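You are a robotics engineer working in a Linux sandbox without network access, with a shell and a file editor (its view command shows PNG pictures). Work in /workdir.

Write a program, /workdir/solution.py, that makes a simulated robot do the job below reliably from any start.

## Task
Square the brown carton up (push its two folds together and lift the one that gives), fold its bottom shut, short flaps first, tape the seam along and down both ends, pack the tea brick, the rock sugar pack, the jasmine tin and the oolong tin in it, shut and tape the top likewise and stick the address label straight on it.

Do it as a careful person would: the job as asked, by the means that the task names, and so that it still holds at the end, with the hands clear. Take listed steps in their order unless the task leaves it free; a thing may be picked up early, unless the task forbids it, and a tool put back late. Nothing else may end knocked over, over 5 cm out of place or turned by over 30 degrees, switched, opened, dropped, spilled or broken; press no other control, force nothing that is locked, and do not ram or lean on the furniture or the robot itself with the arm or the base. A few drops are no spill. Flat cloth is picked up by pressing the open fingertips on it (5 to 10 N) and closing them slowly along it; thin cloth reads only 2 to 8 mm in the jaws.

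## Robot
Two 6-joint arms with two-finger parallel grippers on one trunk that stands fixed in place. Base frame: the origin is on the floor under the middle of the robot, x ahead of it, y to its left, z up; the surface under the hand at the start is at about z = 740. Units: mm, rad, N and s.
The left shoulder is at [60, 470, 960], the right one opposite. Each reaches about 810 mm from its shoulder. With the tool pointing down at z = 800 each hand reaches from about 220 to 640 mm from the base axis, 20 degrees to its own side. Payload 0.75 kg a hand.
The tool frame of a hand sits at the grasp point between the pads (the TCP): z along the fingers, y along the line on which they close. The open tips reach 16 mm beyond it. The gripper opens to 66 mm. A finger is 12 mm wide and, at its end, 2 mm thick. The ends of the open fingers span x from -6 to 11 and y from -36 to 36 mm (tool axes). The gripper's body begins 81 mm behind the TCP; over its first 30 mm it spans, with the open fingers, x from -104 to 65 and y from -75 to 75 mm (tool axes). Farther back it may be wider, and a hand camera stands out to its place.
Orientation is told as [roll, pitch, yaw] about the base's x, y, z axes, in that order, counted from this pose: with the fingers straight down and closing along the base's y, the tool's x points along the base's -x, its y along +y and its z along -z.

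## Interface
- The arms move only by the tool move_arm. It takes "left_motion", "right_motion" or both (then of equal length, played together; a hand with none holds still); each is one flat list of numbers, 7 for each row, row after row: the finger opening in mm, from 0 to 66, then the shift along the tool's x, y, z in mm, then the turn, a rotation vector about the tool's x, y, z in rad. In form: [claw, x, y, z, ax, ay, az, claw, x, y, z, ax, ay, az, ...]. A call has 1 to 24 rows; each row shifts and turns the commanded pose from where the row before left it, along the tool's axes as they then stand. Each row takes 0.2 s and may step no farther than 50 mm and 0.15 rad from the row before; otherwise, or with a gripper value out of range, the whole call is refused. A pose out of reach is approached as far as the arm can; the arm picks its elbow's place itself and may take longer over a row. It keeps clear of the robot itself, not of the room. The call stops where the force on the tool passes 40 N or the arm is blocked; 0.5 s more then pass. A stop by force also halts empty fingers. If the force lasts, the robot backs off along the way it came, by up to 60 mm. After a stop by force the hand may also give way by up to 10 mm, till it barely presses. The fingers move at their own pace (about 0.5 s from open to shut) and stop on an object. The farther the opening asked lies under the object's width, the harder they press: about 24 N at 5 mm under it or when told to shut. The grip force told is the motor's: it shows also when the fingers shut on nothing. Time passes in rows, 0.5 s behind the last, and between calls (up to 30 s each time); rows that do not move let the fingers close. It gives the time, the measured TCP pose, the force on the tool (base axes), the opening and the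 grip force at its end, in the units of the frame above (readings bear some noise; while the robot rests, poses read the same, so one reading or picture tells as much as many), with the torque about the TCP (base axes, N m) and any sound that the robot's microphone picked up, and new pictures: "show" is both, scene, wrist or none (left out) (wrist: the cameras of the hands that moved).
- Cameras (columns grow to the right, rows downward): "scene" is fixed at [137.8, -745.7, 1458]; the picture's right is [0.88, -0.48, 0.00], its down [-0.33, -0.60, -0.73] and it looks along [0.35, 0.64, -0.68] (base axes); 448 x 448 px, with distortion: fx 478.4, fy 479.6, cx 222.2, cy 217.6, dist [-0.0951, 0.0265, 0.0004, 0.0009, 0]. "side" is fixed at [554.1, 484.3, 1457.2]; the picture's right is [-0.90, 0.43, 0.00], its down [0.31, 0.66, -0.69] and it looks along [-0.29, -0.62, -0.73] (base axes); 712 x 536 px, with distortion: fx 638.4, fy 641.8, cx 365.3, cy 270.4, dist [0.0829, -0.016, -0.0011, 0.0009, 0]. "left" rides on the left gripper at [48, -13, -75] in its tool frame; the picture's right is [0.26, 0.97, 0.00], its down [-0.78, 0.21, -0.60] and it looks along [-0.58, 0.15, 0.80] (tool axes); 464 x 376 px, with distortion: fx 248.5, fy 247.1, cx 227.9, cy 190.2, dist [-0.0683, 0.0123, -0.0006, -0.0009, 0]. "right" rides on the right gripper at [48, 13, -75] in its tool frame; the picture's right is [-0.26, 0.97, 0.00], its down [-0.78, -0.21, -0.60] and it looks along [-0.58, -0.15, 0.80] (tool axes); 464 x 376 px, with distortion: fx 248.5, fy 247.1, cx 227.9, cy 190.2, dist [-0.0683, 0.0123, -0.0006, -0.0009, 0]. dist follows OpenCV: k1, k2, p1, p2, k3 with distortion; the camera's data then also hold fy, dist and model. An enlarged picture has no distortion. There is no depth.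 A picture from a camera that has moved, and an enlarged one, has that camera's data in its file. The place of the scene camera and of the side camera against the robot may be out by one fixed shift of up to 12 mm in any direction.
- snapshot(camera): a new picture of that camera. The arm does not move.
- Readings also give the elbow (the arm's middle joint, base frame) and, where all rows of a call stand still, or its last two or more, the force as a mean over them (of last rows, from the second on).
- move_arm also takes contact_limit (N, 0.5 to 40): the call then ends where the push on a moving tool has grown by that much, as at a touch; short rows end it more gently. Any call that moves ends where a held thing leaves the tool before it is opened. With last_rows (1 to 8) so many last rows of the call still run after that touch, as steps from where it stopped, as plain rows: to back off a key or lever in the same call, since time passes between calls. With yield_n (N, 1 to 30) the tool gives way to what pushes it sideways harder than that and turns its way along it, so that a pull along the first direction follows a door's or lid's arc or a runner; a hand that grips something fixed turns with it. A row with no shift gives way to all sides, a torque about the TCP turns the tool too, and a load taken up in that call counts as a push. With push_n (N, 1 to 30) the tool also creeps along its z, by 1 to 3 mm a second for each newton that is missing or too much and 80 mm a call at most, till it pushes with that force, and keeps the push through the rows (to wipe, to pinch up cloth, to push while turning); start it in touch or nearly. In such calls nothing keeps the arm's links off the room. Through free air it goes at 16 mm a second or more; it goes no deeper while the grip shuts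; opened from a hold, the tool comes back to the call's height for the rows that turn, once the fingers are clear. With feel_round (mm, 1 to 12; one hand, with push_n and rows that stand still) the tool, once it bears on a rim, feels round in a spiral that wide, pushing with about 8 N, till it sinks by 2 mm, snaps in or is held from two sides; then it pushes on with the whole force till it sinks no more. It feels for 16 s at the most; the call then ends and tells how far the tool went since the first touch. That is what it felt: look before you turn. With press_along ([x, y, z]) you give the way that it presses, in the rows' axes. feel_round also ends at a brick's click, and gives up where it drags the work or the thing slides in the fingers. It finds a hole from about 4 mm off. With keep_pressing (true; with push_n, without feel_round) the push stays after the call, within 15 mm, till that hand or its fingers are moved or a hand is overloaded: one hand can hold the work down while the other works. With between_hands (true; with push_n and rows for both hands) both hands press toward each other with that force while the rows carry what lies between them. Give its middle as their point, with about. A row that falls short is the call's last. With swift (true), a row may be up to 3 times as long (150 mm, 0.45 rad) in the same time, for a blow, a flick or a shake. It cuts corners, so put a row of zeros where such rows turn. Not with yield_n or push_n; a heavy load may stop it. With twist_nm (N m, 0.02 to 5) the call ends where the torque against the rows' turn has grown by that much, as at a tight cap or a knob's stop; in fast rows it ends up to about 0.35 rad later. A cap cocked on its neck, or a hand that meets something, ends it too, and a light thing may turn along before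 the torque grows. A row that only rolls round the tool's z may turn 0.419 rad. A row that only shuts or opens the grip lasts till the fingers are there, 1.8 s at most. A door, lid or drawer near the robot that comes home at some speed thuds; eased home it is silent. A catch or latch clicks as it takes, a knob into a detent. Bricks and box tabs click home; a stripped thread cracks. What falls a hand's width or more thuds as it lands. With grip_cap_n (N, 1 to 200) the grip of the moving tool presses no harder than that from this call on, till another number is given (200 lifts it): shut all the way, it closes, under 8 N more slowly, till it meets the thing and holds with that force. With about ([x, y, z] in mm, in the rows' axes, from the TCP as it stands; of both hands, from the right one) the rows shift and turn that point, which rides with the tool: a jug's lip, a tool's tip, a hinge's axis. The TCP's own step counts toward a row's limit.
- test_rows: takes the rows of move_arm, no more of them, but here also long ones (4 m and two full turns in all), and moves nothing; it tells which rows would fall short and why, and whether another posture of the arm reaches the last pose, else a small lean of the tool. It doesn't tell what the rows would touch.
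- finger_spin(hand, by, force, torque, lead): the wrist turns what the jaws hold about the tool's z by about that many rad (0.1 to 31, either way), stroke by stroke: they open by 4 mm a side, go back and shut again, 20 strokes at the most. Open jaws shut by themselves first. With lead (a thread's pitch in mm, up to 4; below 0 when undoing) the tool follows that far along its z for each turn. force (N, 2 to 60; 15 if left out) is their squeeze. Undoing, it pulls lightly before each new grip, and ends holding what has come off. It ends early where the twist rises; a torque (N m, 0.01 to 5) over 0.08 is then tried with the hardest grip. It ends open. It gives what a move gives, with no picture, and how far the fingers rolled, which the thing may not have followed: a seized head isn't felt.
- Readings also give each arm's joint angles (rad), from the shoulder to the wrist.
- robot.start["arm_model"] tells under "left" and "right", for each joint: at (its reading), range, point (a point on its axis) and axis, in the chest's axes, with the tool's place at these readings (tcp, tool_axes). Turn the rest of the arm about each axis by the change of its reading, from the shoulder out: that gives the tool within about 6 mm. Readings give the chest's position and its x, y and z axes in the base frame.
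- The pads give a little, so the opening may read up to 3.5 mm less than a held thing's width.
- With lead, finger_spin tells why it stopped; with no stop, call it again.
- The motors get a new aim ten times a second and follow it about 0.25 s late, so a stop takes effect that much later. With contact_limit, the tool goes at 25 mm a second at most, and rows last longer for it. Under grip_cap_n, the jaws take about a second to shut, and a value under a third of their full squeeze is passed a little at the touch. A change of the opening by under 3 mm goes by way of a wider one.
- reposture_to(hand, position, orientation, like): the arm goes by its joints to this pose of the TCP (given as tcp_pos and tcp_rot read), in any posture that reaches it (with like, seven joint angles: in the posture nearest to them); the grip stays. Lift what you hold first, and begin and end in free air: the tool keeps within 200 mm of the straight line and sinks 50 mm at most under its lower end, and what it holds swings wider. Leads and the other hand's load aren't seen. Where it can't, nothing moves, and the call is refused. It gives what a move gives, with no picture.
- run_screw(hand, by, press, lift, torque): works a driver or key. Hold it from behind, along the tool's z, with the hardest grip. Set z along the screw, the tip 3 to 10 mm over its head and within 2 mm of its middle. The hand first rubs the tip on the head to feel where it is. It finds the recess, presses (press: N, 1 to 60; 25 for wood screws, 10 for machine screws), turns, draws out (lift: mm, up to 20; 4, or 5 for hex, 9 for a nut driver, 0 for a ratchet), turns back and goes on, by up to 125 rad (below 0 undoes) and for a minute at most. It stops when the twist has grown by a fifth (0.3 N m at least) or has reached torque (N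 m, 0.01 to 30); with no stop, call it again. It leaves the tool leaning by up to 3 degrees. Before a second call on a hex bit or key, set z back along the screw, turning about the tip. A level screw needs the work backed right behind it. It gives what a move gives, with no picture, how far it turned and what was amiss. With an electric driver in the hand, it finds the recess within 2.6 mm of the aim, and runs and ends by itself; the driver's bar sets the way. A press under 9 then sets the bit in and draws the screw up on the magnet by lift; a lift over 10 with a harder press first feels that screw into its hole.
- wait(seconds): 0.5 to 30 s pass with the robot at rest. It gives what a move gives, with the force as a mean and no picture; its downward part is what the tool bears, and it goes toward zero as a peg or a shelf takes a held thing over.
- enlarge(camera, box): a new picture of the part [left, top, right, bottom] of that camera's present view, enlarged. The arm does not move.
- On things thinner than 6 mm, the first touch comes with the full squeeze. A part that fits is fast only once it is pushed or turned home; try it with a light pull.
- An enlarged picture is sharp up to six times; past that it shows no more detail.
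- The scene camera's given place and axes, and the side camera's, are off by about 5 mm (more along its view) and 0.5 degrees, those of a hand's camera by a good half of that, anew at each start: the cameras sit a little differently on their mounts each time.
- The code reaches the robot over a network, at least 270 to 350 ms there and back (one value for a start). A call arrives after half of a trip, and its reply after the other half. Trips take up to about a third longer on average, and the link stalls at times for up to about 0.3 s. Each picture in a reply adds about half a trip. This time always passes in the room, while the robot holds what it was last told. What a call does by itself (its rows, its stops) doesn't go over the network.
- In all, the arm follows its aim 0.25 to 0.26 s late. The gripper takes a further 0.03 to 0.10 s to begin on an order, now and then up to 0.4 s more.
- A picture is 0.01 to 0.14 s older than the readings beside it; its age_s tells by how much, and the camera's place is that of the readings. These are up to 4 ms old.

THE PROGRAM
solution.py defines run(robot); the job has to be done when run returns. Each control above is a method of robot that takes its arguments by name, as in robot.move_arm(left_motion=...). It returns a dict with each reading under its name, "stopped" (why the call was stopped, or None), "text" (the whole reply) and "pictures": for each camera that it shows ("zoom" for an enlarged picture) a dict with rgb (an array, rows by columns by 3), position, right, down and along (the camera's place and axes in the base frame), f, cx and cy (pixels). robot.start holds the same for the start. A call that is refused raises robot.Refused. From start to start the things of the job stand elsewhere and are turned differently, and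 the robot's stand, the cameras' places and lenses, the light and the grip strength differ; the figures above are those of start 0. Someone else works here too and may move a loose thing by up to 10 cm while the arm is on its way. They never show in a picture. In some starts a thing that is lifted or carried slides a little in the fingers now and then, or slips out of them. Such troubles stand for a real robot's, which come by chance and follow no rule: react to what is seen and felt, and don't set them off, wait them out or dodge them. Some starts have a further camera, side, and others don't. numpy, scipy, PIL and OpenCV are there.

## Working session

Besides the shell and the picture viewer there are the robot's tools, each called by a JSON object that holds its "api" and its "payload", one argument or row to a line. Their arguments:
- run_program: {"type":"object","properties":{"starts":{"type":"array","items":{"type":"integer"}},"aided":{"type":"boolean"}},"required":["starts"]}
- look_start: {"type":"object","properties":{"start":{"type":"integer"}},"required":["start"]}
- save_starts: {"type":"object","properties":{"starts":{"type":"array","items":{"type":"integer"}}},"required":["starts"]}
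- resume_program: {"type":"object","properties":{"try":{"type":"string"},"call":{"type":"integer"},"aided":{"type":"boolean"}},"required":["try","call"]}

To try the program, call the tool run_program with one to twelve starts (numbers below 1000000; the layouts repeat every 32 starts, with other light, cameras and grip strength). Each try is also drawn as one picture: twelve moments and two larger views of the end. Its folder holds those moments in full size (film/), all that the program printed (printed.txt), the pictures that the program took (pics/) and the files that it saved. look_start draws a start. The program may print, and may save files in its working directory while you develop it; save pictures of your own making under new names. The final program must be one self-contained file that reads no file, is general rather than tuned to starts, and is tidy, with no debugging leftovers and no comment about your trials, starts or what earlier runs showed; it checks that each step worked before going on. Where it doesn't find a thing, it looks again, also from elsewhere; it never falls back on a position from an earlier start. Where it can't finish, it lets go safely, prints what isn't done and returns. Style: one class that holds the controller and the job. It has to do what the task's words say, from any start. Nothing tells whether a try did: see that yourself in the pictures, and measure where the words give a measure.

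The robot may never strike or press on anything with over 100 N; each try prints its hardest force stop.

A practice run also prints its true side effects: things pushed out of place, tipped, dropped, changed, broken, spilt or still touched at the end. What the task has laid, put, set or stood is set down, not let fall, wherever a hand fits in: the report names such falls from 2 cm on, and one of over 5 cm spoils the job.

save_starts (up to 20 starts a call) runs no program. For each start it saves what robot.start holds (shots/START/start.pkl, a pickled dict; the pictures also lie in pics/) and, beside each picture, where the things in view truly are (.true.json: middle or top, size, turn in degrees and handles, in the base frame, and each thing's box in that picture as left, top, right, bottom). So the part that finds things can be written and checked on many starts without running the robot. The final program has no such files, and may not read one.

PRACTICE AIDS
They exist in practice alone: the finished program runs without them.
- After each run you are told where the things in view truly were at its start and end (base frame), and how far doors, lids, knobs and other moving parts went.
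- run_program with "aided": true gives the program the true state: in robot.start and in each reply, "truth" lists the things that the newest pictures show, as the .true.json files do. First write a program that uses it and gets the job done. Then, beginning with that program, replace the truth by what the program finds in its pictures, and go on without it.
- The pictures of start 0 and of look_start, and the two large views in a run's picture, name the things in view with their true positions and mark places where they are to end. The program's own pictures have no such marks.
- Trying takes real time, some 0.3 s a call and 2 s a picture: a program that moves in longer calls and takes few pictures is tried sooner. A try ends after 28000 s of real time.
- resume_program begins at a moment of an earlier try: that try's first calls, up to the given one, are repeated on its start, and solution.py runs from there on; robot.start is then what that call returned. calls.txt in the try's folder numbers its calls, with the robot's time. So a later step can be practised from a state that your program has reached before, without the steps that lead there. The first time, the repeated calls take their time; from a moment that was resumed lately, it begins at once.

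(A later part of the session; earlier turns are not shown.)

```bash
cd /workdir; cat src/c_control.py
```

```text
# ------------------------------------------------------------------------------------------- the controller and the job

class Packer:
    """Drives both arms through the job. All poses are in the frame that the calibration sets up."""

    def __init__(self, robot):
        self.robot, self.reading = robot, robot.start
        self.arms = {hand: SimpleNamespace(offset=np.zeros(6), shift=np.zeros(3), gap=WIDE, load=EMPTY)
                     for hand in HANDS}
        for hand, arm in self.arms.items():
            self.take_over(hand)
            arm.command = inverse(hand, self.told_pose(hand)[0] + Z * START_SAG, DOWN)[0]
        self.cameras = {name: SimpleNamespace(mount=np.zeros(6), tints=[], first=make_view(picture))
                        for name, picture in robot.start['pictures'].items()}
        self.fixed = [name for name in self.cameras if name not in HANDS]
        self.places, self.obstacles, self.sounds = {}, {}, []
        self.carton = SimpleNamespace(lying=True, sealed=False, shear=0.0, flaps=[0] * 4)
        self.random = np.random.default_rng(0)

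    # ---------------------------------------------------------------------------------------------------- readings

    def told_joints(self, hand):
        return np.delete(self.reading[hand + '_joint angles'], 2)

    def told_pose(self, hand):
        axes = Rotation.from_euler('xyz', self.reading[hand + '_tcp_rot']).as_matrix() @ DOWN
        return np.array(self.reading[hand + '_tcp_pos'], float), axes

    def joints(self, hand):
        return self.told_joints(hand) + self.arms[hand].offset

    def pose_at(self, hand, joints):
        position, axes = forward(hand, joints)[:2]
        return position + self.arms[hand].shift, axes

    def pose(self, hand):
        """Where the tool is."""
        return self.pose_at(hand, self.joints(hand))

    def aim(self, hand):
        """Where the tool is meant to be."""
        return self.pose_at(hand, self.arms[hand].goal)

    def tip(self, hand):
        position, axes = self.pose(hand)
        return position + axes @ self.arms[hand].load.tip

    def opening(self, hand):
        return self.reading[hand + '_finger_gap']

    def solve(self, hand, position, axes, flipped=None):
        flipped = self.arms[hand].goal[4] < 0 if flipped is None else flipped
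        return inverse(hand, position - self.arms[hand].shift, axes, flipped)

    # ------------------------------------------------------------------------------------------------------ moving

    def take_over(self, hand):
        """Goes on from where the arm stands."""
        arm = self.arms[hand]
        arm.command = arm.ordered = self.told_joints(hand)
        arm.goal, arm.trim, arm.sense, arm.force = self.joints(hand), np.zeros(6), np.zeros(6), np.zeros(3)

    def order(self, hand, joints, force):
        """The joint command under which the soft arm stands at those joints while its tip exerts that force."""
        arm = self.arms[hand]
        position, axes = forward(hand, joints + np.vstack([np.zeros(6), np.eye(6) * 1e-4]))[:2]
        work = (position + axes @ arm.load.tip) @ force + (position + axes @ arm.load.middle)[:, 2] * arm.load.weight
        return joints - arm.offset + arm.trim + (work[1:] - work[0]) * 10 / STIFFNESS

    def allow_for_lag(self, hand, joints):
        """The command that brings the joints to those angles against their friction and the arm's weight."""
        arm, load = self.arms[hand], gravity_load(hand, joints)
        arm.sense, arm.ordered = np.clip(arm.sense + (joints - arm.ordered) / 0.003, -1, 1), joints
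        return joints + arm.sense * (FRICTION[0] + FRICTION[1] * np.abs(load)) + SAG * load

    def play(self, tracks, **options):
        """Sends lists of joint commands, one for each hand, split into rows that the robot takes."""
        rows = {hand: [] for hand in tracks}
        for commands in zip(*tracks.values()):
            lines = {hand: (self.arms[hand].command, self.allow_for_lag(hand, q)) for hand, q in zip(tracks, commands)}
            count = max(rows_needed(hand, *line) for hand, line in lines.items())
            for hand, line in lines.items():
                positions, axes = forward(hand, np.linspace(*line, count + 1))[:2]
                rows[hand] += [[self.arms[hand].gap, *((positions[k + 1] - positions[k]) @ axes[k]),
                                *rotation_vector(axes[k].T @ axes[k + 1])] for k in range(count)]
                self.arms[hand].command = line[1]
        total, show = max(map(len, rows.values())), options.pop('show', 'none')
        for first in range(0, total, 24):
            motions = {hand + '_motion': np.ravel(own[first:first + 24]).tolist() for hand, own in rows.items()}
            self.reading = self.robot.move_arm(**motions, **options, show=show if first + 24 >= total else 'none')
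            lines = self.reading['text'].split('\n')
            self.sounds += [line for line in lines if 'heard' in line]
            stop = self.reading['stopped'] or next((line for line in lines if 'short' in line), None)
            if stop:
                for hand in tracks:
                    self.take_over(hand)
                raise Trouble(f'the arm stopped: {stop}')

    def move(self, ways, step=40, **options):
        """Takes each hand on straight lines through its poses, with rows of that many mm.

        A pose may carry a third item, the force to exert there; without it the force stays as it is.
        """
        state = {hand: (self.arms[hand].goal, self.arms[hand].force) for hand in ways}
        tracks = {hand: [] for hand in ways}
        for targets in zip(*ways.values()):
            legs, count = {}, 1
            for hand, (position, axes, *force) in zip(ways, targets):
                here = self.pose_at(hand, state[hand][0])
                push = force[0] - state[hand][1] if force else np.zeros(3)
                legs[hand] = here, position - here[0], rotation_vector(here[1].T @ axes), push
                length = max(np.linalg.norm(v) * scale for v, scale in zip(legs[hand][1:], (1, 150, 2.5)))
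                count = max(count, int(np.ceil(length / step)))
            t = np.arange(1, count + 1)[:, None] / count
            for hand, (here, shift, twist, push) in legs.items():
                joints, slack = self.solve(hand, here[0] + t * shift, here[1] @ rotation(t * twist))
                if slack.min() < 0 or to_limits(joints - self.arms[hand].offset).min() < 0:
                    raise Trouble(f'a pose is out of the {hand} arm\'s reach')
                forces = state[hand][1] + t * push
                tracks[hand] += [self.order(hand, q, force) for q, force in zip(joints, forces)]
                state[hand] = joints[-1], forces[-1]
        for hand in ways:
            self.arms[hand].goal, self.arms[hand].force = state[hand]
        self.play(tracks, **options)

    def go(self, hand, *poses, **options):
        self.move({hand: poses}, **options)

    def shift(self, hand, by, **options):
        self.go(hand, shifted(self.aim(hand), by), **options)

    def grip(self, hand, gap, **options):
        self.arms[hand].gap = gap
        self.play({hand: [self.arms[hand].ordered]}, **options)
        return self.opening(hand)

    def settle(self, *hands, within=2.0):
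        """Trims the commands of hands until they stand where they are meant to."""
        for _ in range(4):
            tracks = {}
            for hand in hands:
                arm, (position, axes), aim = self.arms[hand], self.pose(hand), self.aim(hand)
                error = np.linalg.norm(position - aim[0] + (axes - aim[1]) @ arm.load.tip)
                if error > 22:
                    raise Trouble(f'the {hand} hand is held up')
                if error > within:
                    arm.trim = np.clip(arm.trim + arm.goal - self.joints(hand), -0.06, 0.06)
                    tracks[hand] = [self.order(hand, arm.goal, arm.force)]
            if not tracks:
                return
            self.play(tracks)

    def hold(self, hand, name, origin, axes):
        """Notes that a hand holds a thing, whose place is given in the tool's axes."""
        model = MODELS[name]
        points = np.vstack([grid(low, high, (3, 3, 2)) for low, high in model.boxes])
        self.obstacles.pop(name, None)
        self.arms[hand].load = SimpleNamespace(name=name, origin=origin, axes=axes, points=origin + points @ axes.T,
                                               tip=origin + axes @ model.tip, middle=origin + axes @ model.middle,
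                                               weight=model.weight)

    def carrying(self, hand, origin, axes):
        """The tool pose that puts what a hand holds at that place."""
        load = self.arms[hand].load
        return by_tip(origin, axes @ load.axes.T, load.origin)

    def carried(self, hand):
        """The place of what a hand holds."""
        load, (position, axes) = self.arms[hand].load, self.pose(hand)
        return position + axes @ load.origin, axes @ load.axes

    # ---------------------------------------------------------------------------------------------------- planning

    def spheres(self, hand, joints, gap=None):
        arm = self.arms[hand]
        points = np.vstack([hand_points(arm.gap if gap is None else gap), arm.load.points])
        centres, radii = arm_spheres(hand, joints, points)
        return centres + arm.shift, radii

    def clearance(self, hand, joints, gap=None, ignore=()):
        """For each set of joint angles, the arm's least distance from the room, the robot and the things."""
        centres, radii = self.spheres(hand, joints, gap)
        boxes = ROBOT_BODY + [box for name, own in self.obstacles.items() if name not in ignore for box in own]
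        distances = [distance_to(box, centres) for box in boxes]
        if 'table' not in ignore:
            distances.append(centres[..., 2] - TABLE)
        if OTHER[hand] not in ignore:
            others, sizes = self.spheres(OTHER[hand], self.arms[OTHER[hand]].goal)
            distances.append((cdist(centres.reshape(-1, 3), others) - sizes - 15).min(1).reshape(centres.shape[:-1]))
        return (np.min(distances, 0) - radii).min(-1)

    def room(self, hand, plans, flipped=None, **options):
        """For each list of poses, the least of its clearance and of what is left of the arm's reach and joint travel."""
        joints, slack = self.solve(hand, *(np.array([[pose[k] for pose in plan] for plan in plans]) for k in (0, 1)),
                                   flipped)
        off_base = np.linalg.norm((forward(hand, joints)[3] - SHOULDER[hand])[..., :2], axis=-1) - 170
        room = np.min([slack * 2 - 10, joint_room(joints - self.arms[hand].offset) * 200, off_base], 0).min(1)
        room[(np.abs(np.diff(joints, axis=1)) > 2.5).any((1, 2))] = -100
        usable = room >= min(0, room.max())
        room[usable] = np.minimum(room[usable], self.clearance(hand, joints[usable], **options).min(1))
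        return room

    def choose(self, hand, make, *choices, enough=20, least=0, **options):
        """The poses that make gives for the choices with enough room, or else the most; earlier choices are preferred."""
        ranks = list(product(*(range(len(values)) for values in choices)))
        plans = [make(*(values[k] for values, k in zip(choices, rank))) for rank in ranks]
        room = self.room(hand, plans, **options)
        best = (np.minimum(room, enough) - np.sum(ranks, 1) * 0.7).argmax()
        self.left_room = room[best], [values[k] for values, k in zip(choices, ranks[best])], plans[best]  # DEV
        if room[best] < least:
            raise Trouble(f'the {hand} hand has no room')
        return plans[best]

    def route(self, hand, goal, margin):
        """Joint waypoints from the arm's goal to a new one that keep the margin, as far as the two ends allow."""
        ends = np.array([self.arms[hand].goal, goal])
        at_ends = self.clearance(hand, ends)

        def clear(joints):
            away = np.linalg.norm((joints[:, None] - ends) * JOINT_LEVER, axis=2)
            return self.clearance(hand, joints) >= np.minimum((at_ends - 3 + away * 0.12).min(1), margin)

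        def passable(a, b):
            return clear(np.linspace(a, b, int(np.linalg.norm((b - a) * JOINT_LEVER) / 18) + 3)).all()

        if passable(*ends):
            return [goal]
        nodes = list(ends)
        for position, axes in (self.pose_at(hand, q) for q in ends):
            home = unit((SHOULDER[hand] - position) * [1, 1, 0])
            steps = grid((0, 0, 0), (180, 140, 200), (4, 3, 3))[1:] @ [Z, -axes[:, 2], home]
            nodes += list(self.solve(hand, position + steps, axes)[0])
        mixed = ends[0] + self.random.random((400, 6)) * (ends[1] - ends[0])
        nodes = np.vstack([nodes, mixed + self.random.normal((0, -0.3, 0, 0, 0, 0), 0.35, (400, 6))])
        usable = (joint_room(nodes) > 0.05) & (nodes[:, 4] * goal[4] > 0) & clear(nodes)
        nodes = np.vstack([ends, nodes[2:][usable[2:]]])
        costs, checked = cdist(nodes * JOINT_LEVER, nodes * JOINT_LEVER) + 60, set()
        for _ in range(600):
            before = dijkstra(costs ** 1.3, indices=1, return_predecessors=True)[1]
            if before[0] < 0:
                break
            path = [0]
            while path[-1] != 1:
                path.append(before[path[-1]])
            for edge in zip(path, path[1:]):
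                if edge not in checked and not passable(*nodes[list(edge)]):
                    costs[edge] = costs[edge[::-1]] = np.inf
                    break
                checked.add(edge)
            else:
                return list(nodes[path[1:]])
        raise Trouble(f'there is no free way for the {hand} arm')

    def travel(self, hand, goal, gap=None, margin=40, **options):
        """Takes a hand through free air to a pose, or to a set of joint angles."""
        arm = self.arms[hand]
        if isinstance(goal, tuple):
            goal, slack = self.solve(hand, *goal)
            if slack < 0 or joint_room(goal - arm.offset) < -0.03:
                raise Trouble(f'a pose is out of the {hand} arm\'s reach')
        arm.gap = arm.gap if gap is None else gap
        way = self.route(hand, goal, margin)
        arm.goal, arm.trim, arm.force = goal, np.zeros(6), np.zeros(3)
        self.play({hand: [self.order(hand, q, arm.force) for q in way + [goal]]}, **options)

    # ----------------------------------------------------------------------------------------------------- looking

    def camera_pose(self, view, offset, shift, mount):
        """Where a picture was taken from, given the errors of the arm's readings and of the camera's mount."""
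        told = true = self.cameras[view.camera].first.told
        if view.camera in HANDS:
            position, axes = forward(view.camera, view.joints + offset)[:2]
            told, true = ((p + a @ HAND_CAMERA[view.camera][0], a) for p, a in (view.tool, (position + shift, axes)))
        position, axes = nudged(true, mount)
        change = axes @ told[1].T
        return position + change @ (view.told[0] - told[0]), change @ view.told[1]

    def locate(self, view):
        arm = self.arms.get(view.camera, SimpleNamespace(offset=0, shift=0))
        view.pose = self.camera_pose(view, arm.offset, arm.shift, self.cameras[view.camera].mount)

    def view(self, name, picture):
        view, camera = make_view(picture), self.cameras[name]
        view.camera = name
        if name in HANDS:
            view.joints, view.tool = self.told_joints(name), self.told_pose(name)
        self.locate(view)
        tint = table_tint(view) if len(camera.tints) < 9 else None
        camera.tints += [] if tint is None else [tint]
        view.masks = colour_masks(view.rgb, np.median(camera.tints or [PLAIN_TINT], 0))
        return view

    def snap(self, *names):
        return [self.view(name, self.robot.snapshot(camera=name)['pictures'][name]) for name in names]

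    def viewpoints(self, hand, target, distances, tilts, margin=50):
        """Joint angles at which a hand's camera has the target in view ahead of the fingers."""
        ray = frame(HAND_CAMERA[hand][1], X)
        poses = []
        for tilt in tilts:
            for azimuth in range(0, 360, 30):
                along = heading(azimuth) * sin(tilt) - Z * cos(tilt)
                for roll in range(0, 360, 30):
                    axes = frame(along, heading(azimuth + 180)) @ turn(Z, roll) @ ray.T
                    poses += [(target - along * d - axes @ HAND_CAMERA[hand][0], axes) for d in distances]
        joints, slack = self.solve(hand, *map(np.array, zip(*poses)))
        joints = joints[(slack > 35) & (joint_room(joints) > 0.25)]
        return joints[self.clearance(hand, joints) > margin] if len(joints) else joints

    def look_from(self, hand, goal):
        self.travel(hand, goal, WIDE, show='wrist')
        return self.view(hand, self.reading['pictures'][hand])

    def look_at(self, hand, target, distances=(260, 340, 420), tilts=(15, 30, 45)):
        """A picture of the target from the nearest good viewpoint."""
        joints = self.viewpoints(hand, target, distances, tilts)
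        if not len(joints):
            raise Trouble(f'the {hand} camera cannot be brought to bear')
        return self.look_from(hand, joints[np.linalg.norm((joints - self.arms[hand].goal) * JOINT_LEVER, axis=1).argmin()])

    def park(self, *hands):
        for hand in hands or HANDS:
            if np.any(self.arms[hand].goal != PARKED[hand]):
                self.travel(hand, PARKED[hand], WIDE)

    # ------------------------------------------------------------------------------------------------- calibration

    def adjust(self, views, place, reaches):
        """Fits the errors of both arms and of all cameras, and the flat carton's place, to the carton's outline."""
        names = list(self.cameras)
        spread = np.concatenate([(50, 50, 10)] + [ARM_SPREAD if name in HANDS else FIXED_SPREAD for name in names])
        values = np.zeros(len(spread))

        def errors_of(name, scaled):
            first = 3 + 15 * names.index(name)
            return np.split((scaled * spread)[first:first + 15], [6, 9])

        def carton(scaled):
            return [placed(part, place + (scaled * spread)[:3]) for part in flat_shape()]

        def errors(scaled):
            corners = np.vstack(carton(scaled))
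            return np.concatenate([misses(edges, corners, self.camera_pose(edges.view, *errors_of(edges.view.camera,
                                   scaled))) * edges.scale * 0.5 for edges in matches] + [scaled])

        for reach in reaches:
            matches = [match(view, carton(values), reach) for view in views]
            result = least_squares(errors, values, loss='soft_l1', max_nfev=12)
            values = result.x
            for name in names:
                offset, shift, self.cameras[name].mount = errors_of(name, values)
                if name in HANDS:
                    self.arms[name].goal = self.arms[name].goal + offset - self.arms[name].offset
                    self.arms[name].offset, self.arms[name].shift = offset, shift
            for view in views:
                self.locate(view)
        corners = np.vstack(carton(values))
        agreeing = [(np.abs(misses(edges, corners)) < 2.5).sum() / max(1, len(edges.edges)) for edges in matches]
        return place + (values * spread)[:3], np.array(agreeing)

    def calibrate(self):
        """Looks at the flat carton from many postures to learn how far the arms and cameras are from their readings."""
        self.obstacles = {'unseen': [block((0, 0, 0), (150, -900, 0), (900, 900, 110)),
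                                     block((0, 0, 0), (540, -900, 0), (900, 900, 450))]}
        self.park()
        views = self.snap(*self.cameras)
        place = find_flat([view for view in views if view.camera in self.fixed])
        for hand in HANDS:
            candidates = self.viewpoints(hand, placed(np.zeros(3), place), (300, 380, 460), (10, 25, 40, 52), 40)
            for joints in spread_out(candidates, 9):
                views.append(self.look_from(hand, joints))
            self.park(hand)
        for view in views:
            if view.camera in HANDS:
                sight(view, [placed(part, place) for part in flat_shape()])
        place, agreeing = self.adjust(views, place, (8, 4, 2.5))
        if np.sort(agreeing)[2] < 0.7:
            raise Trouble('the pictures of the carton do not agree')
        self.note_flat(place)
        return views

    # ------------------------------------------------------------------------------------------------- the things

    def note(self, name, place):
        self.places[name] = np.array(place, float)
        self.obstacles[name] = [block(place, *corners) for corners in MODELS[name].boxes]

    def spots(self, name, low, high, pitch=16):
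        """Places between two corners of the table where a thing may stand, clear of the other things."""
        points = grid((*low, TABLE + 10), (*high, TABLE + 10), (*((np.array(high) - low) // pitch + 1).astype(int), 1))
        for box in (box for other, own in self.obstacles.items() if other not in (name, 'unseen') for box in own):
            points = points[distance_to(box, points) > 8]
        return np.vstack([np.c_[points[:, :2], np.full(len(points), yaw)] for yaw in MODELS[name].yaws])

    def note_flat(self, place):
        self.places['carton'] = place
        self.obstacles['carton'] = [block(place, (-190, -131, 0), (190, 131, 14))]

    def carton_parts(self, shear, flaps):
        """The squared carton's panels about its place. Its x points left, its y toward the robot."""
        parts = tube_shape(flaps, [90 * self.carton.sealed] * 4, shear)
        parts = [part @ turn(X, -90 * self.carton.lying).T for part in parts]
        return [part - Z * np.vstack(parts)[:, 2].min() for part in parts]

    def note_carton(self, place, **state):
        vars(self.carton).update(state)
        corners = np.vstack(self.carton_parts(self.carton.shear, self.carton.flaps))
        self.places['carton'] = np.array([*place[:2], wrap(place[2])])
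        self.obstacles['carton'] = [block(place, corners.min(0), corners.max(0))]

    def fit_carton(self, views, loose=6):
        """Fits the carton, with flaps that many degrees uncertain: place, shear and flap angles, and the agreement."""
        def shape(values):
            return [placed(part, values) for part in self.carton_parts(values[3], values[4:])]

        known = self.places['carton']
        points = np.vstack([part[::2] * 0.8 + part.mean(0) * 0.2 for part in self.carton_parts(self.carton.shear, self.carton.flaps)])
        sought = search(views, 'card', points, places_near(known, 120, 30, (17, 17, 7)))[0]
        fits = [fit(views, shape, np.r_[place, self.carton.shear, self.carton.flaps], (20, 20, 8, 5) + (loose,) * 4,
                    outside=('table', 'white', 'dark')) for place in (known, sought)]
        return max(fits, key=lambda result: result[1])

    def see_carton(self, hands=HANDS, loose=6):
        """Finds the squared carton anew with the fixed cameras and those hands' cameras."""
        if hands:
            self.park(*hands)
        views = self.snap(*hands, *self.fixed)
        values, agreeing = self.fit_carton(views, loose)
        self.seen = views, values, agreeing
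        if agreeing < 0.3:
            raise Trouble('the carton does not look as it should')
        self.note_carton(values[:3], shear=values[3], flaps=values[4:])

    def on_carton(self, point, axes, force=(0, 0, 0), tip=None):
        """A pose with its force, all given in the carton's axes."""
        place, shear = self.places['carton'], self.carton.shear
        point = np.array([point[0] + point[1] * sin(shear), point[1] * cos(shear), point[2]])
        return *by_tip(placed(point, place), turn(Z, place[2]) @ axes, tip), turn(Z, place[2]) @ force

    def seek(self, name, views=()):
        """Finds a thing on the table, in the pictures at hand or else in new ones from one place after another."""
        low, high = REGIONS.get(name, REGIONS['goods'])
        views, stands = list(views), grid((*low, TABLE), (*high, TABLE), (5, 7, 1))[[17, 12, 22, 15, 19, 8, 26]]
        for stand in stands:
            place = find(views, name, self.spots(name, low, high)) if views else None
            if place is not None:
                return self.note(name, place)
            hand = 'left' if stand[1] > -100 else 'right'
            self.park(OTHER[hand])
            views = views[-4:] + [self.look_at(hand, stand, (340, 420, 500))]
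        raise Trouble(f'the {name} is not to be seen')

    def see(self, name):
        """Looks at a thing from close by, and finds it again if it has been moved."""
        middle = placed(MODELS[name].points.mean(0), self.places[name])
        hand = 'left' if middle[1] > -60 else 'right'
        self.park(OTHER[hand])
        self.seek(name, [self.look_at(hand, middle), *self.snap(*self.fixed)])
        return self.places[name]

    def survey(self):
        """Calibrates, and finds the things on the table and the table's front edge."""
        views = self.calibrate()
        views.append(self.look_at('left', np.array([420, 130, TABLE]), (380, 440), (0, 15)))
        views.append(self.look_at('right', np.array([420, -540, TABLE]), (380, 440), (0, 15)))
        for name in MODELS:
            self.seek(name, views)
        del self.obstacles['unseen']
        points = grid((150, -650, TABLE), (330, 350, TABLE), (37, 40, 1)).reshape(37, 40, 3)
        shown = sum(sample(view.masks['table'], project(view, points)) for view in views).sum(1)
        self.edge = points[np.argmax(shown > shown.max() / 2), 0, 0]

    def free_around(self, points, ignore=('carton',)):
        """For each set of points, its least distance from the things on the table."""
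        boxes = [box for name, own in self.obstacles.items() if name not in ignore for box in own]
        return np.min([distance_to(box, points).min(-1) for box in boxes], 0)
```

```bash
cd /workdir; cat src/d_square.py src/e_shut.py src/g_turn.py
```

```text
    # --------------------------------------------------------------------------------------------------- squaring

    def see_flat(self):
        self.park()
        self.note_flat(find_flat(self.snap(*HANDS, 'scene'), self.places['carton']))
        return self.places['carton']

    def fold_poses(self, place):
        """Poses with the shut fingertips at the folds: two of the left hand at the one that stays, with its tips
        turned thin and turned broad, and one of the right hand at the one that gives."""
        stays, gives = placed(X * -190, place), placed(X * 190, place)
        return (by_tip(stays + Z, lean(place[2], 28, -90)), by_tip(stays + Z * 3, lean(place[2], 29, 180)),
                by_tip(gives + Z * 4, lean(place[2] + 180, 22, 180), TIP_EDGE))

    def flat_goal(self, place):
        """Where the flat carton leaves room for both hands and for its own opening."""
        rim = np.vstack([ring(190, 130, 8), grid((-145, -130, 8), (145, 130, 8), (4, 2, 1))])
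        walls = [grid((-190 - up, -130, up), (0, 130, 0), (1, 9, 1)) for up in np.linspace(0, 115, 5)]
        poses = self.fold_poses((0, 0, 0))
        hands = [position - Z * TABLE + hand_points(0) @ axes.T + X * away
                 for (position, axes), away in zip(poses, (-10, -10, 15))]
        goals = np.vstack([place, grid((340, -330, -102), (440, -180, -72), (6, 16, 6))])
        room = self.free_around(swept(np.vstack([rim, *walls, *hands]), goals))
        change = goals - place
        change[:, 2] = wrap(change[:, 2])
        way = np.min([self.free_around(swept(rim, place + change * t)) for t in (0.2, 0.4, 0.6, 0.8)], 0)
        support = swept(grid((-200, -50, 0), (200, 50, 0)), goals)[..., 0].min(1) - self.edge
        wrists = swept([backed(poses[0], HAND_LENGTH)[0] - Z * TABLE], goals)[:, 0] - self.arms['left'].shift
        reach = UPPER_ARM + FOREARM - np.linalg.norm(wrists - SHOULDER['left'], axis=1)
        scores = np.minimum.reduce([room, way + 10, support + 5, reach - 12, np.full(len(goals), 16)])
        scores -= np.linalg.norm((goals - FLAT_PLACE) * (0.1, 0.06, 0.35), axis=1)
        scores[0] += 5
        return goals[scores.argmax()]

    def dragging_ways(self, stops):
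        """Poses in which the shut fingertips of each hand follow a spot of the flat carton through those places."""
        def way(hand, spots):
            def plan(points, swing, tilt):
                return [by_tip(point, lean(bearing(points[2] - SHOULDER[hand]) + swing, tilt)) for point in points]

            return self.choose(hand, plan, spots, (0, 20, -20, 40), (25, 35, 45, 52), gap=0,
                               ignore=('table', 'carton', OTHER[hand]))

        tracks = np.swapaxes(swept(np.vstack([ring(150, 85, 9), ring(110, 40, 9)]), stops), 0, 1)
        left = way('left', tracks[np.linalg.norm(tracks - SHOULDER['left'], axis=2).max(1).argsort()[:16]])
        opposite = 1.5 * placed(np.zeros(3), stops[0]) - 0.5 * left[0][0]
        return {'left': left, 'right': way('right', tracks[np.linalg.norm(tracks[:, 0] - opposite, axis=1).argsort()[:3]])}

    def slide_flat(self):
        """Slides the flat carton under two fingertips to where it can be opened."""
        share = 1.0
        for _ in range(5):
            place = self.see_flat()
            change = self.flat_goal(place) - place
            change[2] = wrap(change[2])
            if not change.any():
                return
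            stops = place + np.linspace(0, min(share, 45 / (abs(change[2]) + 1)), 5)[:, None] * change
            try:
                ways, share = self.dragging_ways(stops), 1.0
            except Trouble:
                share /= 2
                continue
            for hand, way in ways.items():
                self.travel(hand, shifted(way[0], Z * 30), 0)
            self.settle(*HANDS, within=4)
            self.move({hand: [(*way[0], Z * -6)] for hand, way in ways.items()}, step=12)
            drag = {hand: unit(way[-1][0] - way[0][0]) * 1.5 - Z * 6 for hand, way in ways.items()}
            self.move({hand: [(*pose, drag[hand]) for pose in way[1:]] for hand, way in ways.items()}, step=12)
            self.move({hand: [(*shifted(way[-1], Z * 70), Z * 0)] for hand, way in ways.items()})
            self.note_flat(stops[-1])
        self.see_flat()

    def touch_down(self, hand, pose, force):
        """Lowers a hand to a pose on a surface, and tells by how much the surface is higher than was thought."""
        self.go(hand, (*shifted(pose, -Z * 3), -Z * force), step=8)
        return self.pose(hand)[0][2] - pose[0][2]

    def open_tube(self, height):
        """Pushes the flat carton's folds together and lifts the one that gives, on past upright as card springs back.

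        The fold only gives if the right fingertips, that high above the table, meet it between its two layers.
        """
        place = self.places['carton']
        toward = -heading(place[2])
        left, broad, right = self.fold_poses(place)
        left, right = shifted(left, toward * 12), shifted(right, -toward * 14)
        self.travel('left', shifted(left, Z * 45), 0)
        self.travel('right', shifted(right, Z * 45), 0)
        self.move({'left': [shifted(left, Z * 14)], 'right': [shifted(right, Z * 14)]}, step=15)
        self.settle(*HANDS, within=2.5)
        if self.touch_down('left', left, 6) > 4:
            raise Trouble('the left fingertips came down on something')
        right = shifted(right, Z * (self.touch_down('right', right, 12) + height))
        self.go('right', (*right, Z * 0), step=8)
        self.settle('right', within=1)
        left, right = shifted(left, -toward * 10 - Z * 3), shifted(right, toward * 14)
        self.move({'left': [(*left, -Z * 6), (*left, -Z * 6 - toward * 12)],
                   'right': [right, (*right, toward * 15)]}, step=5)
        self.rep('push'); self.tr()
        hinge = placed(X * 30 + Z * 3, place) + toward * 4

        def arc(angle, push, down=0.0, radius=160.0):
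            point = hinge + radius * (Z * sin(angle) - toward * cos(angle))
            return *by_tip(point, right[1], TIP_EDGE), toward * push - Z * down

        self.go('right', shifted(right, Z * 22), step=3)
        self.rep('lift'); self.tr()
        self.move({'left': [(*left, -Z * 6 - toward * 3)], 'right': [arc(25, 7)]}, step=5)
        self.go('right', arc(40, 6, 1), step=6)
        self.rep('40'); self.tr()
        if np.dot(self.tip('right') - hinge, -toward) > 140:
            self.move({'left': [(*left, Z * 0), shifted(left, toward * 15), shifted(left, toward * 15 + Z * 70)],
                       'right': [(*right, toward * 3), (*shifted(right, -toward * 15), Z * 0),
                                 shifted(right, Z * 70 - toward * 15)]}, step=10)
            raise Trouble('the fold did not give')
        left = shifted(broad, toward * 8 - Z * 3)
        self.move({'left': [left], 'right': [arc(50, 6, 3)]}, step=16)
        self.go('right', arc(60, 6, 6), arc(72, 6, 11), arc(84, 5, 18), step=8)
        self.rep('84'); self.tr()
        self.move({'left': [(*shifted(left, toward * 8 + Z * 12), Z * 0), shifted(left, toward * 35 + Z * 60),
                            shifted(left, toward * 110 + Z * 150), shifted(left, toward * 170 + Z * 200)],
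                   'right': [arc(87, 4, 19), arc(93, 2, 18), arc(99, 0, 15), arc(105, 0, 12)]}, step=25)
        self.rep('105'); self.tr()
        self.go('right', arc(115, 0, 9), arc(125, 0, 7), arc(134, 0, 7), step=8)
        self.rep('137'); self.tr()
        self.go('right', arc(125, 0, 4), arc(110, 0, 3), arc(98, 0, 2), arc(90, 0, 0, 166), step=6)
        self.go('right', arc(84, 0, 0, 180), arc(78, 0, 0, 215), step=10)
        self.note_carton(np.r_[placed(X * -80, place)[:2], place[2] + 180], lying=True, shear=5, flaps=[0] * 4)

    def work_place(self):
        """Where the carton is best shut, taped and turned over: within reach of both arms and clear of the things."""
        body = np.vstack([ring(120, 90, 20), ring(120, 135, 60), grid((120, -90, 70), (190, 90, 70), (2, 5, 1))])
        best, low, high = WORK_PLACES[self.carton.sealed]
        goals = grid((*low, best[2]), (*high, best[2]), (7, 11, 1))
        support = swept(ring(113, 83, 0), goals)[..., 0].min(1) - self.edge
        scores = np.minimum.reduce([self.free_around(swept(body, goals)), support + 25, np.full(len(goals), 25)])
        return goals[(scores - np.linalg.norm(goals - best, axis=1) * 0.2).argmax()]

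    def stand_up(self, goal):
        """Takes the carton by its far long flap, the upper one while it lies, and stands it square at the goal."""
        carton, start = self.carton, self.places['carton']
        far = self.middle_height()
        change = np.r_[goal[:2] - start[:2], wrap(goal[2] - start[2])]

        def plan(along, skew, roll):
            poses = []
            for t, lift in ((0, 0), (0.02, 8), (0.2, 14), (0.4, 12), (0.6, 10), (0.8, 10), (1, 10)):
                tilt, shear = 90 * (1 - t) * carton.lying, carton.shear * (1 - t)
                height = far * cos(tilt) + (HALF_WIDE * cos(shear) + 1.5) * sin(tilt) + lift
                point = turn(X, -tilt) @ (along - HALF_WIDE * sin(shear), -HALF_WIDE * cos(shear), HINGE_LONG + FLAP - 15)
                axes = turn(X, -tilt * 8 / 9) @ turn(Y, skew) @ DOWN @ turn(Z, roll)
                poses.append((placed(point + Z * height, start + change * t), turn(Z, start[2] + change[2] * t) @ axes))
            return [backed(poses[0], 50)] + poses + [shifted(poses[-1], Z * 42)]

        way = self.choose('right', plan, (0, 25, 50), (0, -15, 15, -30, 30), (0, 180), gap=50, ignore=('carton',))
        self.travel('right', way[0], 50)
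        self.settle('right')
        self.go('right', way[1], step=20)
        if not 1 < self.grip('right', 0) < 7:
            self.grip('right', 50)
            self.go('right', way[0])
            raise Trouble('the flap was missed')
        self.go('right', *way[2:-1], step=18)
        self.settle('right', within=3)
        self.go('right', (*shifted(way[-2], -Z * 10), -Z * 2), step=6)
        self.note_carton(goal, lying=False, shear=0.0)
        self.rep('set'); self.tr()
        if not carton.sealed:
            push = [self.on_carton((HALF_LONG + off, 55, far + 25), lean(180, 33)) for off in (62, -12, 40)]
            self.travel('left', push[0][:2], 0)
            self.go('left', push[1], step=8)
            self.rep('square'); self.tr()
            self.go('left', push[2], step=8)
            self.rep('back'); self.tr()
        self.grip('right', 40)
        self.go('right', (*way[-1], Z * 0))

    # ------------------------------------------------------------------------------------------------------ shutting

    def middle_height(self):
        """How far the middle of the standing carton's walls is above the table."""
        return HINGE_LONG + (BOARD / 2 if self.carton.sealed else FLAP)

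    def from_left(self):
        """The left hand's axes at the carton's top, as flat as it can be while its wrist stays bent."""
        return lean(180, 47 if self.carton.sealed else 51)

    def flap_point(self, outward, across, angle, radius, off=5.0):
        """A point off the outer face of the upper flap on that side, when the flap is folded by that angle."""
        reach, hinge = (HALF_LONG, HINGE_SHORT) if outward[0] else (HALF_WIDE, HINGE_LONG)
        return (outward * (reach - radius * sin(angle) + off * cos(angle)) + across
                + Z * (self.middle_height() + hinge + radius * cos(angle) + off * sin(angle)))

    def fold_short_flaps(self):
        """Folds both short flaps in against each other; then the open right fingers take over and hold both."""
        self.note_carton(self.places['carton'] - (0, 0, self.carton.shear / 2), shear=0.0)
        upright, finger = turn(Z, -10) @ turn(X, -5) @ frame(-Z, -Y), np.array([2.5, WIDE / 2, 16])
        left, right = [], []
        for angle, off, push, down in ((0, 28, 0, 0), (0, 5, 0, 0), (25, 4, 2, 2), (50, 4, 2, 4), (75, 3, 1, 5), (100, 2, 0, 5)):
            left.append(self.on_carton(self.flap_point(X, Y * 3, angle * 1.05, 62 - angle / 10, off + 2),
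                                       self.from_left(), (-push, 0, -down)))
            right.append(self.on_carton(self.flap_point(-X, Y * (6 + angle / 8), angle, 62, off), upright, (push, 0, -down), finger))
        self.travel('left', left[0][:2], 0)
        self.travel('right', shifted(right[0], Z * 55), WIDE)
        self.go('right', right[0], step=20)
        self.settle(*HANDS, within=2.5)
        for k in range(1, 6):
            self.move({'left': left[k:k + 1], 'right': right[k:k + 1]}, step=9)
            self.rep('pushed'); self.tr()
        self.settle(*HANDS, within=4)
        self.rep('shorts'); self.tr()
        self.go('right', self.on_carton((0, 19, self.middle_height() + HINGE_SHORT - 11), upright, (0, 0, -7)), step=5)
        self.rep('centre'); self.tr()
        self.go('left', (*shifted(left[-1], Z * 25), Z * 0), backed(shifted(left[-1], Z * 25), 100), step=15)
        self.rep('handed'); self.tr()

    def fold_long_flaps(self):
        """The left hand pinches the far long flap and turns it over the short ones, which frees the right hand to shut
        the near one. Then the open left fingers shut the far flap and hold both down."""
        def pinch(angle, down):
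            point = self.flap_point(-Y, X * 86, angle, 46, 0)
            return self.on_carton(point, turn(X, -angle) @ lean(180, 47), (0, 0, -down), np.zeros(3))

        self.travel('left', backed(pinch(0, 0), 75), 56, margin=15)
        self.settle('left', within=3)
        self.go('left', pinch(0, 0), step=20)
        self.settle('left', within=3)
        self.grip('left', 0)
        self.rep('pinch'); self.tr()
        self.go('left', pinch(16, 2), pinch(32, 4), pinch(46, 6), step=9)
        self.rep('rolled'); self.tr()
        self.go('right', (*shifted(self.aim('right'), Z * 30), Z * 0), shifted(self.aim('right'), Z * 130), step=15)
        self.rep('up'); self.tr()
        right = [self.on_carton(self.flap_point(Y, X * 5, angle, radius, off), lean(-90, 47 if self.carton.sealed else 55), (0, -push, -down))
                 for angle, radius, off, push, down in ((0, 68, 32, 0, 0), (0, 68, 6, 0, 0), (25, 66, 5, 2, 2.5),
                                                        (50, 62, 5, 2, 4.5), (75, 58, 5, 1, 6), (93, 56, 5, 0, 7))]
        self.travel('right', right[0][:2], 0)
        self.settle('right', within=3)
        self.go('right', *right[1:], step=9)
        self.rep('near'); self.tr()
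        self.go('left', pinch(62, 4), step=9)
        self.robot.wait(seconds=10)
        self.go('left', pinch(40, 0), step=9)
        self.grip('left', 24)
        self.go('left', backed(self.aim('left'), 75), step=15)
        self.rep('out'); self.tr()
        outer = np.array([2.5, 26, 16])
        left = [self.on_carton(self.flap_point(-Y, X * 70, angle, radius, off), self.from_left(), (0, push, -down), outer)
                for angle, radius, off, push, down in ((15, 68, 25, 0, 0), (28, 68, 5, 0, 0), (45, 68, 4, 2.5, 2.5),
                                                       (62, 67, 4, 2.5, 4.5), (78, 62, 3, 1, 6), (91, 56, 2, 0, 11))]
        self.arms['left'].gap = 52
        self.go('left', backed(left[0], 70), left[0])
        self.settle('left', within=3)
        for pose in left[1:]:
            self.move({'left': [pose], 'right': [(*right[-1][:2], right[-1][2] - pose[2] * (0.7, 0.7, 0))]}, step=9)
            self.rep('far'); self.tr()
        self.go('right', (*backed(right[-1], 15), Z * 0), backed(right[-1], 90))
        self.note_carton(self.places['carton'], flaps=[90] * 4)
        self.rep('held'); self.tr()

    def tip_over(self):
        """Lifts the carton between two fingertips, off its middle, so that it swings round onto its far wall."""
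        place, near, below = self.places['carton'], 56.0, 25.0
        start, rest = self.middle_height() - below, HALF_WIDE + near
        stops = [(45, near, start, 0), (2, near, start, 0), (2, near, start, 8), (2, near, 200, 8), (2, 45, 168, 8),
                 (2, below, rest, 8), (2, below, rest, 0), (45, below, rest, 0)]
        self.obstacles['sweep'] = [block(place, (-92, -170, 0), (92, 190, 340))]

        def way(hand, side, swings, tilts):
            def plan(swing, tilt):
                return [self.on_carton((side * (HALF_LONG + off), y, z), lean(90 + side * 90 + swing, tilt),
                                       (-side * push, 0, 0)) for off, y, z, push in stops]

            return self.choose(hand, plan, swings, tilts, gap=0, ignore=('carton', OTHER[hand]))

        try:
            ways = {'left': way('left', 1, (-10, -20, 0, -30, 10), (60, 66, 54, 72, 48)),
                    'right': way('right', -1, (-25, -32, -39, -18), (64, 70, 58, 52))}
        finally:
            del self.obstacles['sweep']
        for hand, own in ways.items():
            self.travel(hand, own[0][:2], 0, margin=30)
        self.settle(*HANDS, within=3)
        for k in range(1, len(stops)):
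            self.move({hand: own[k:k + 1] for hand, own in ways.items()}, step=10)
            self.rep(str(stops[k])); self.tr()
        self.note_carton(place, lying=True, sealed=True, flaps=[0] * 4)
```

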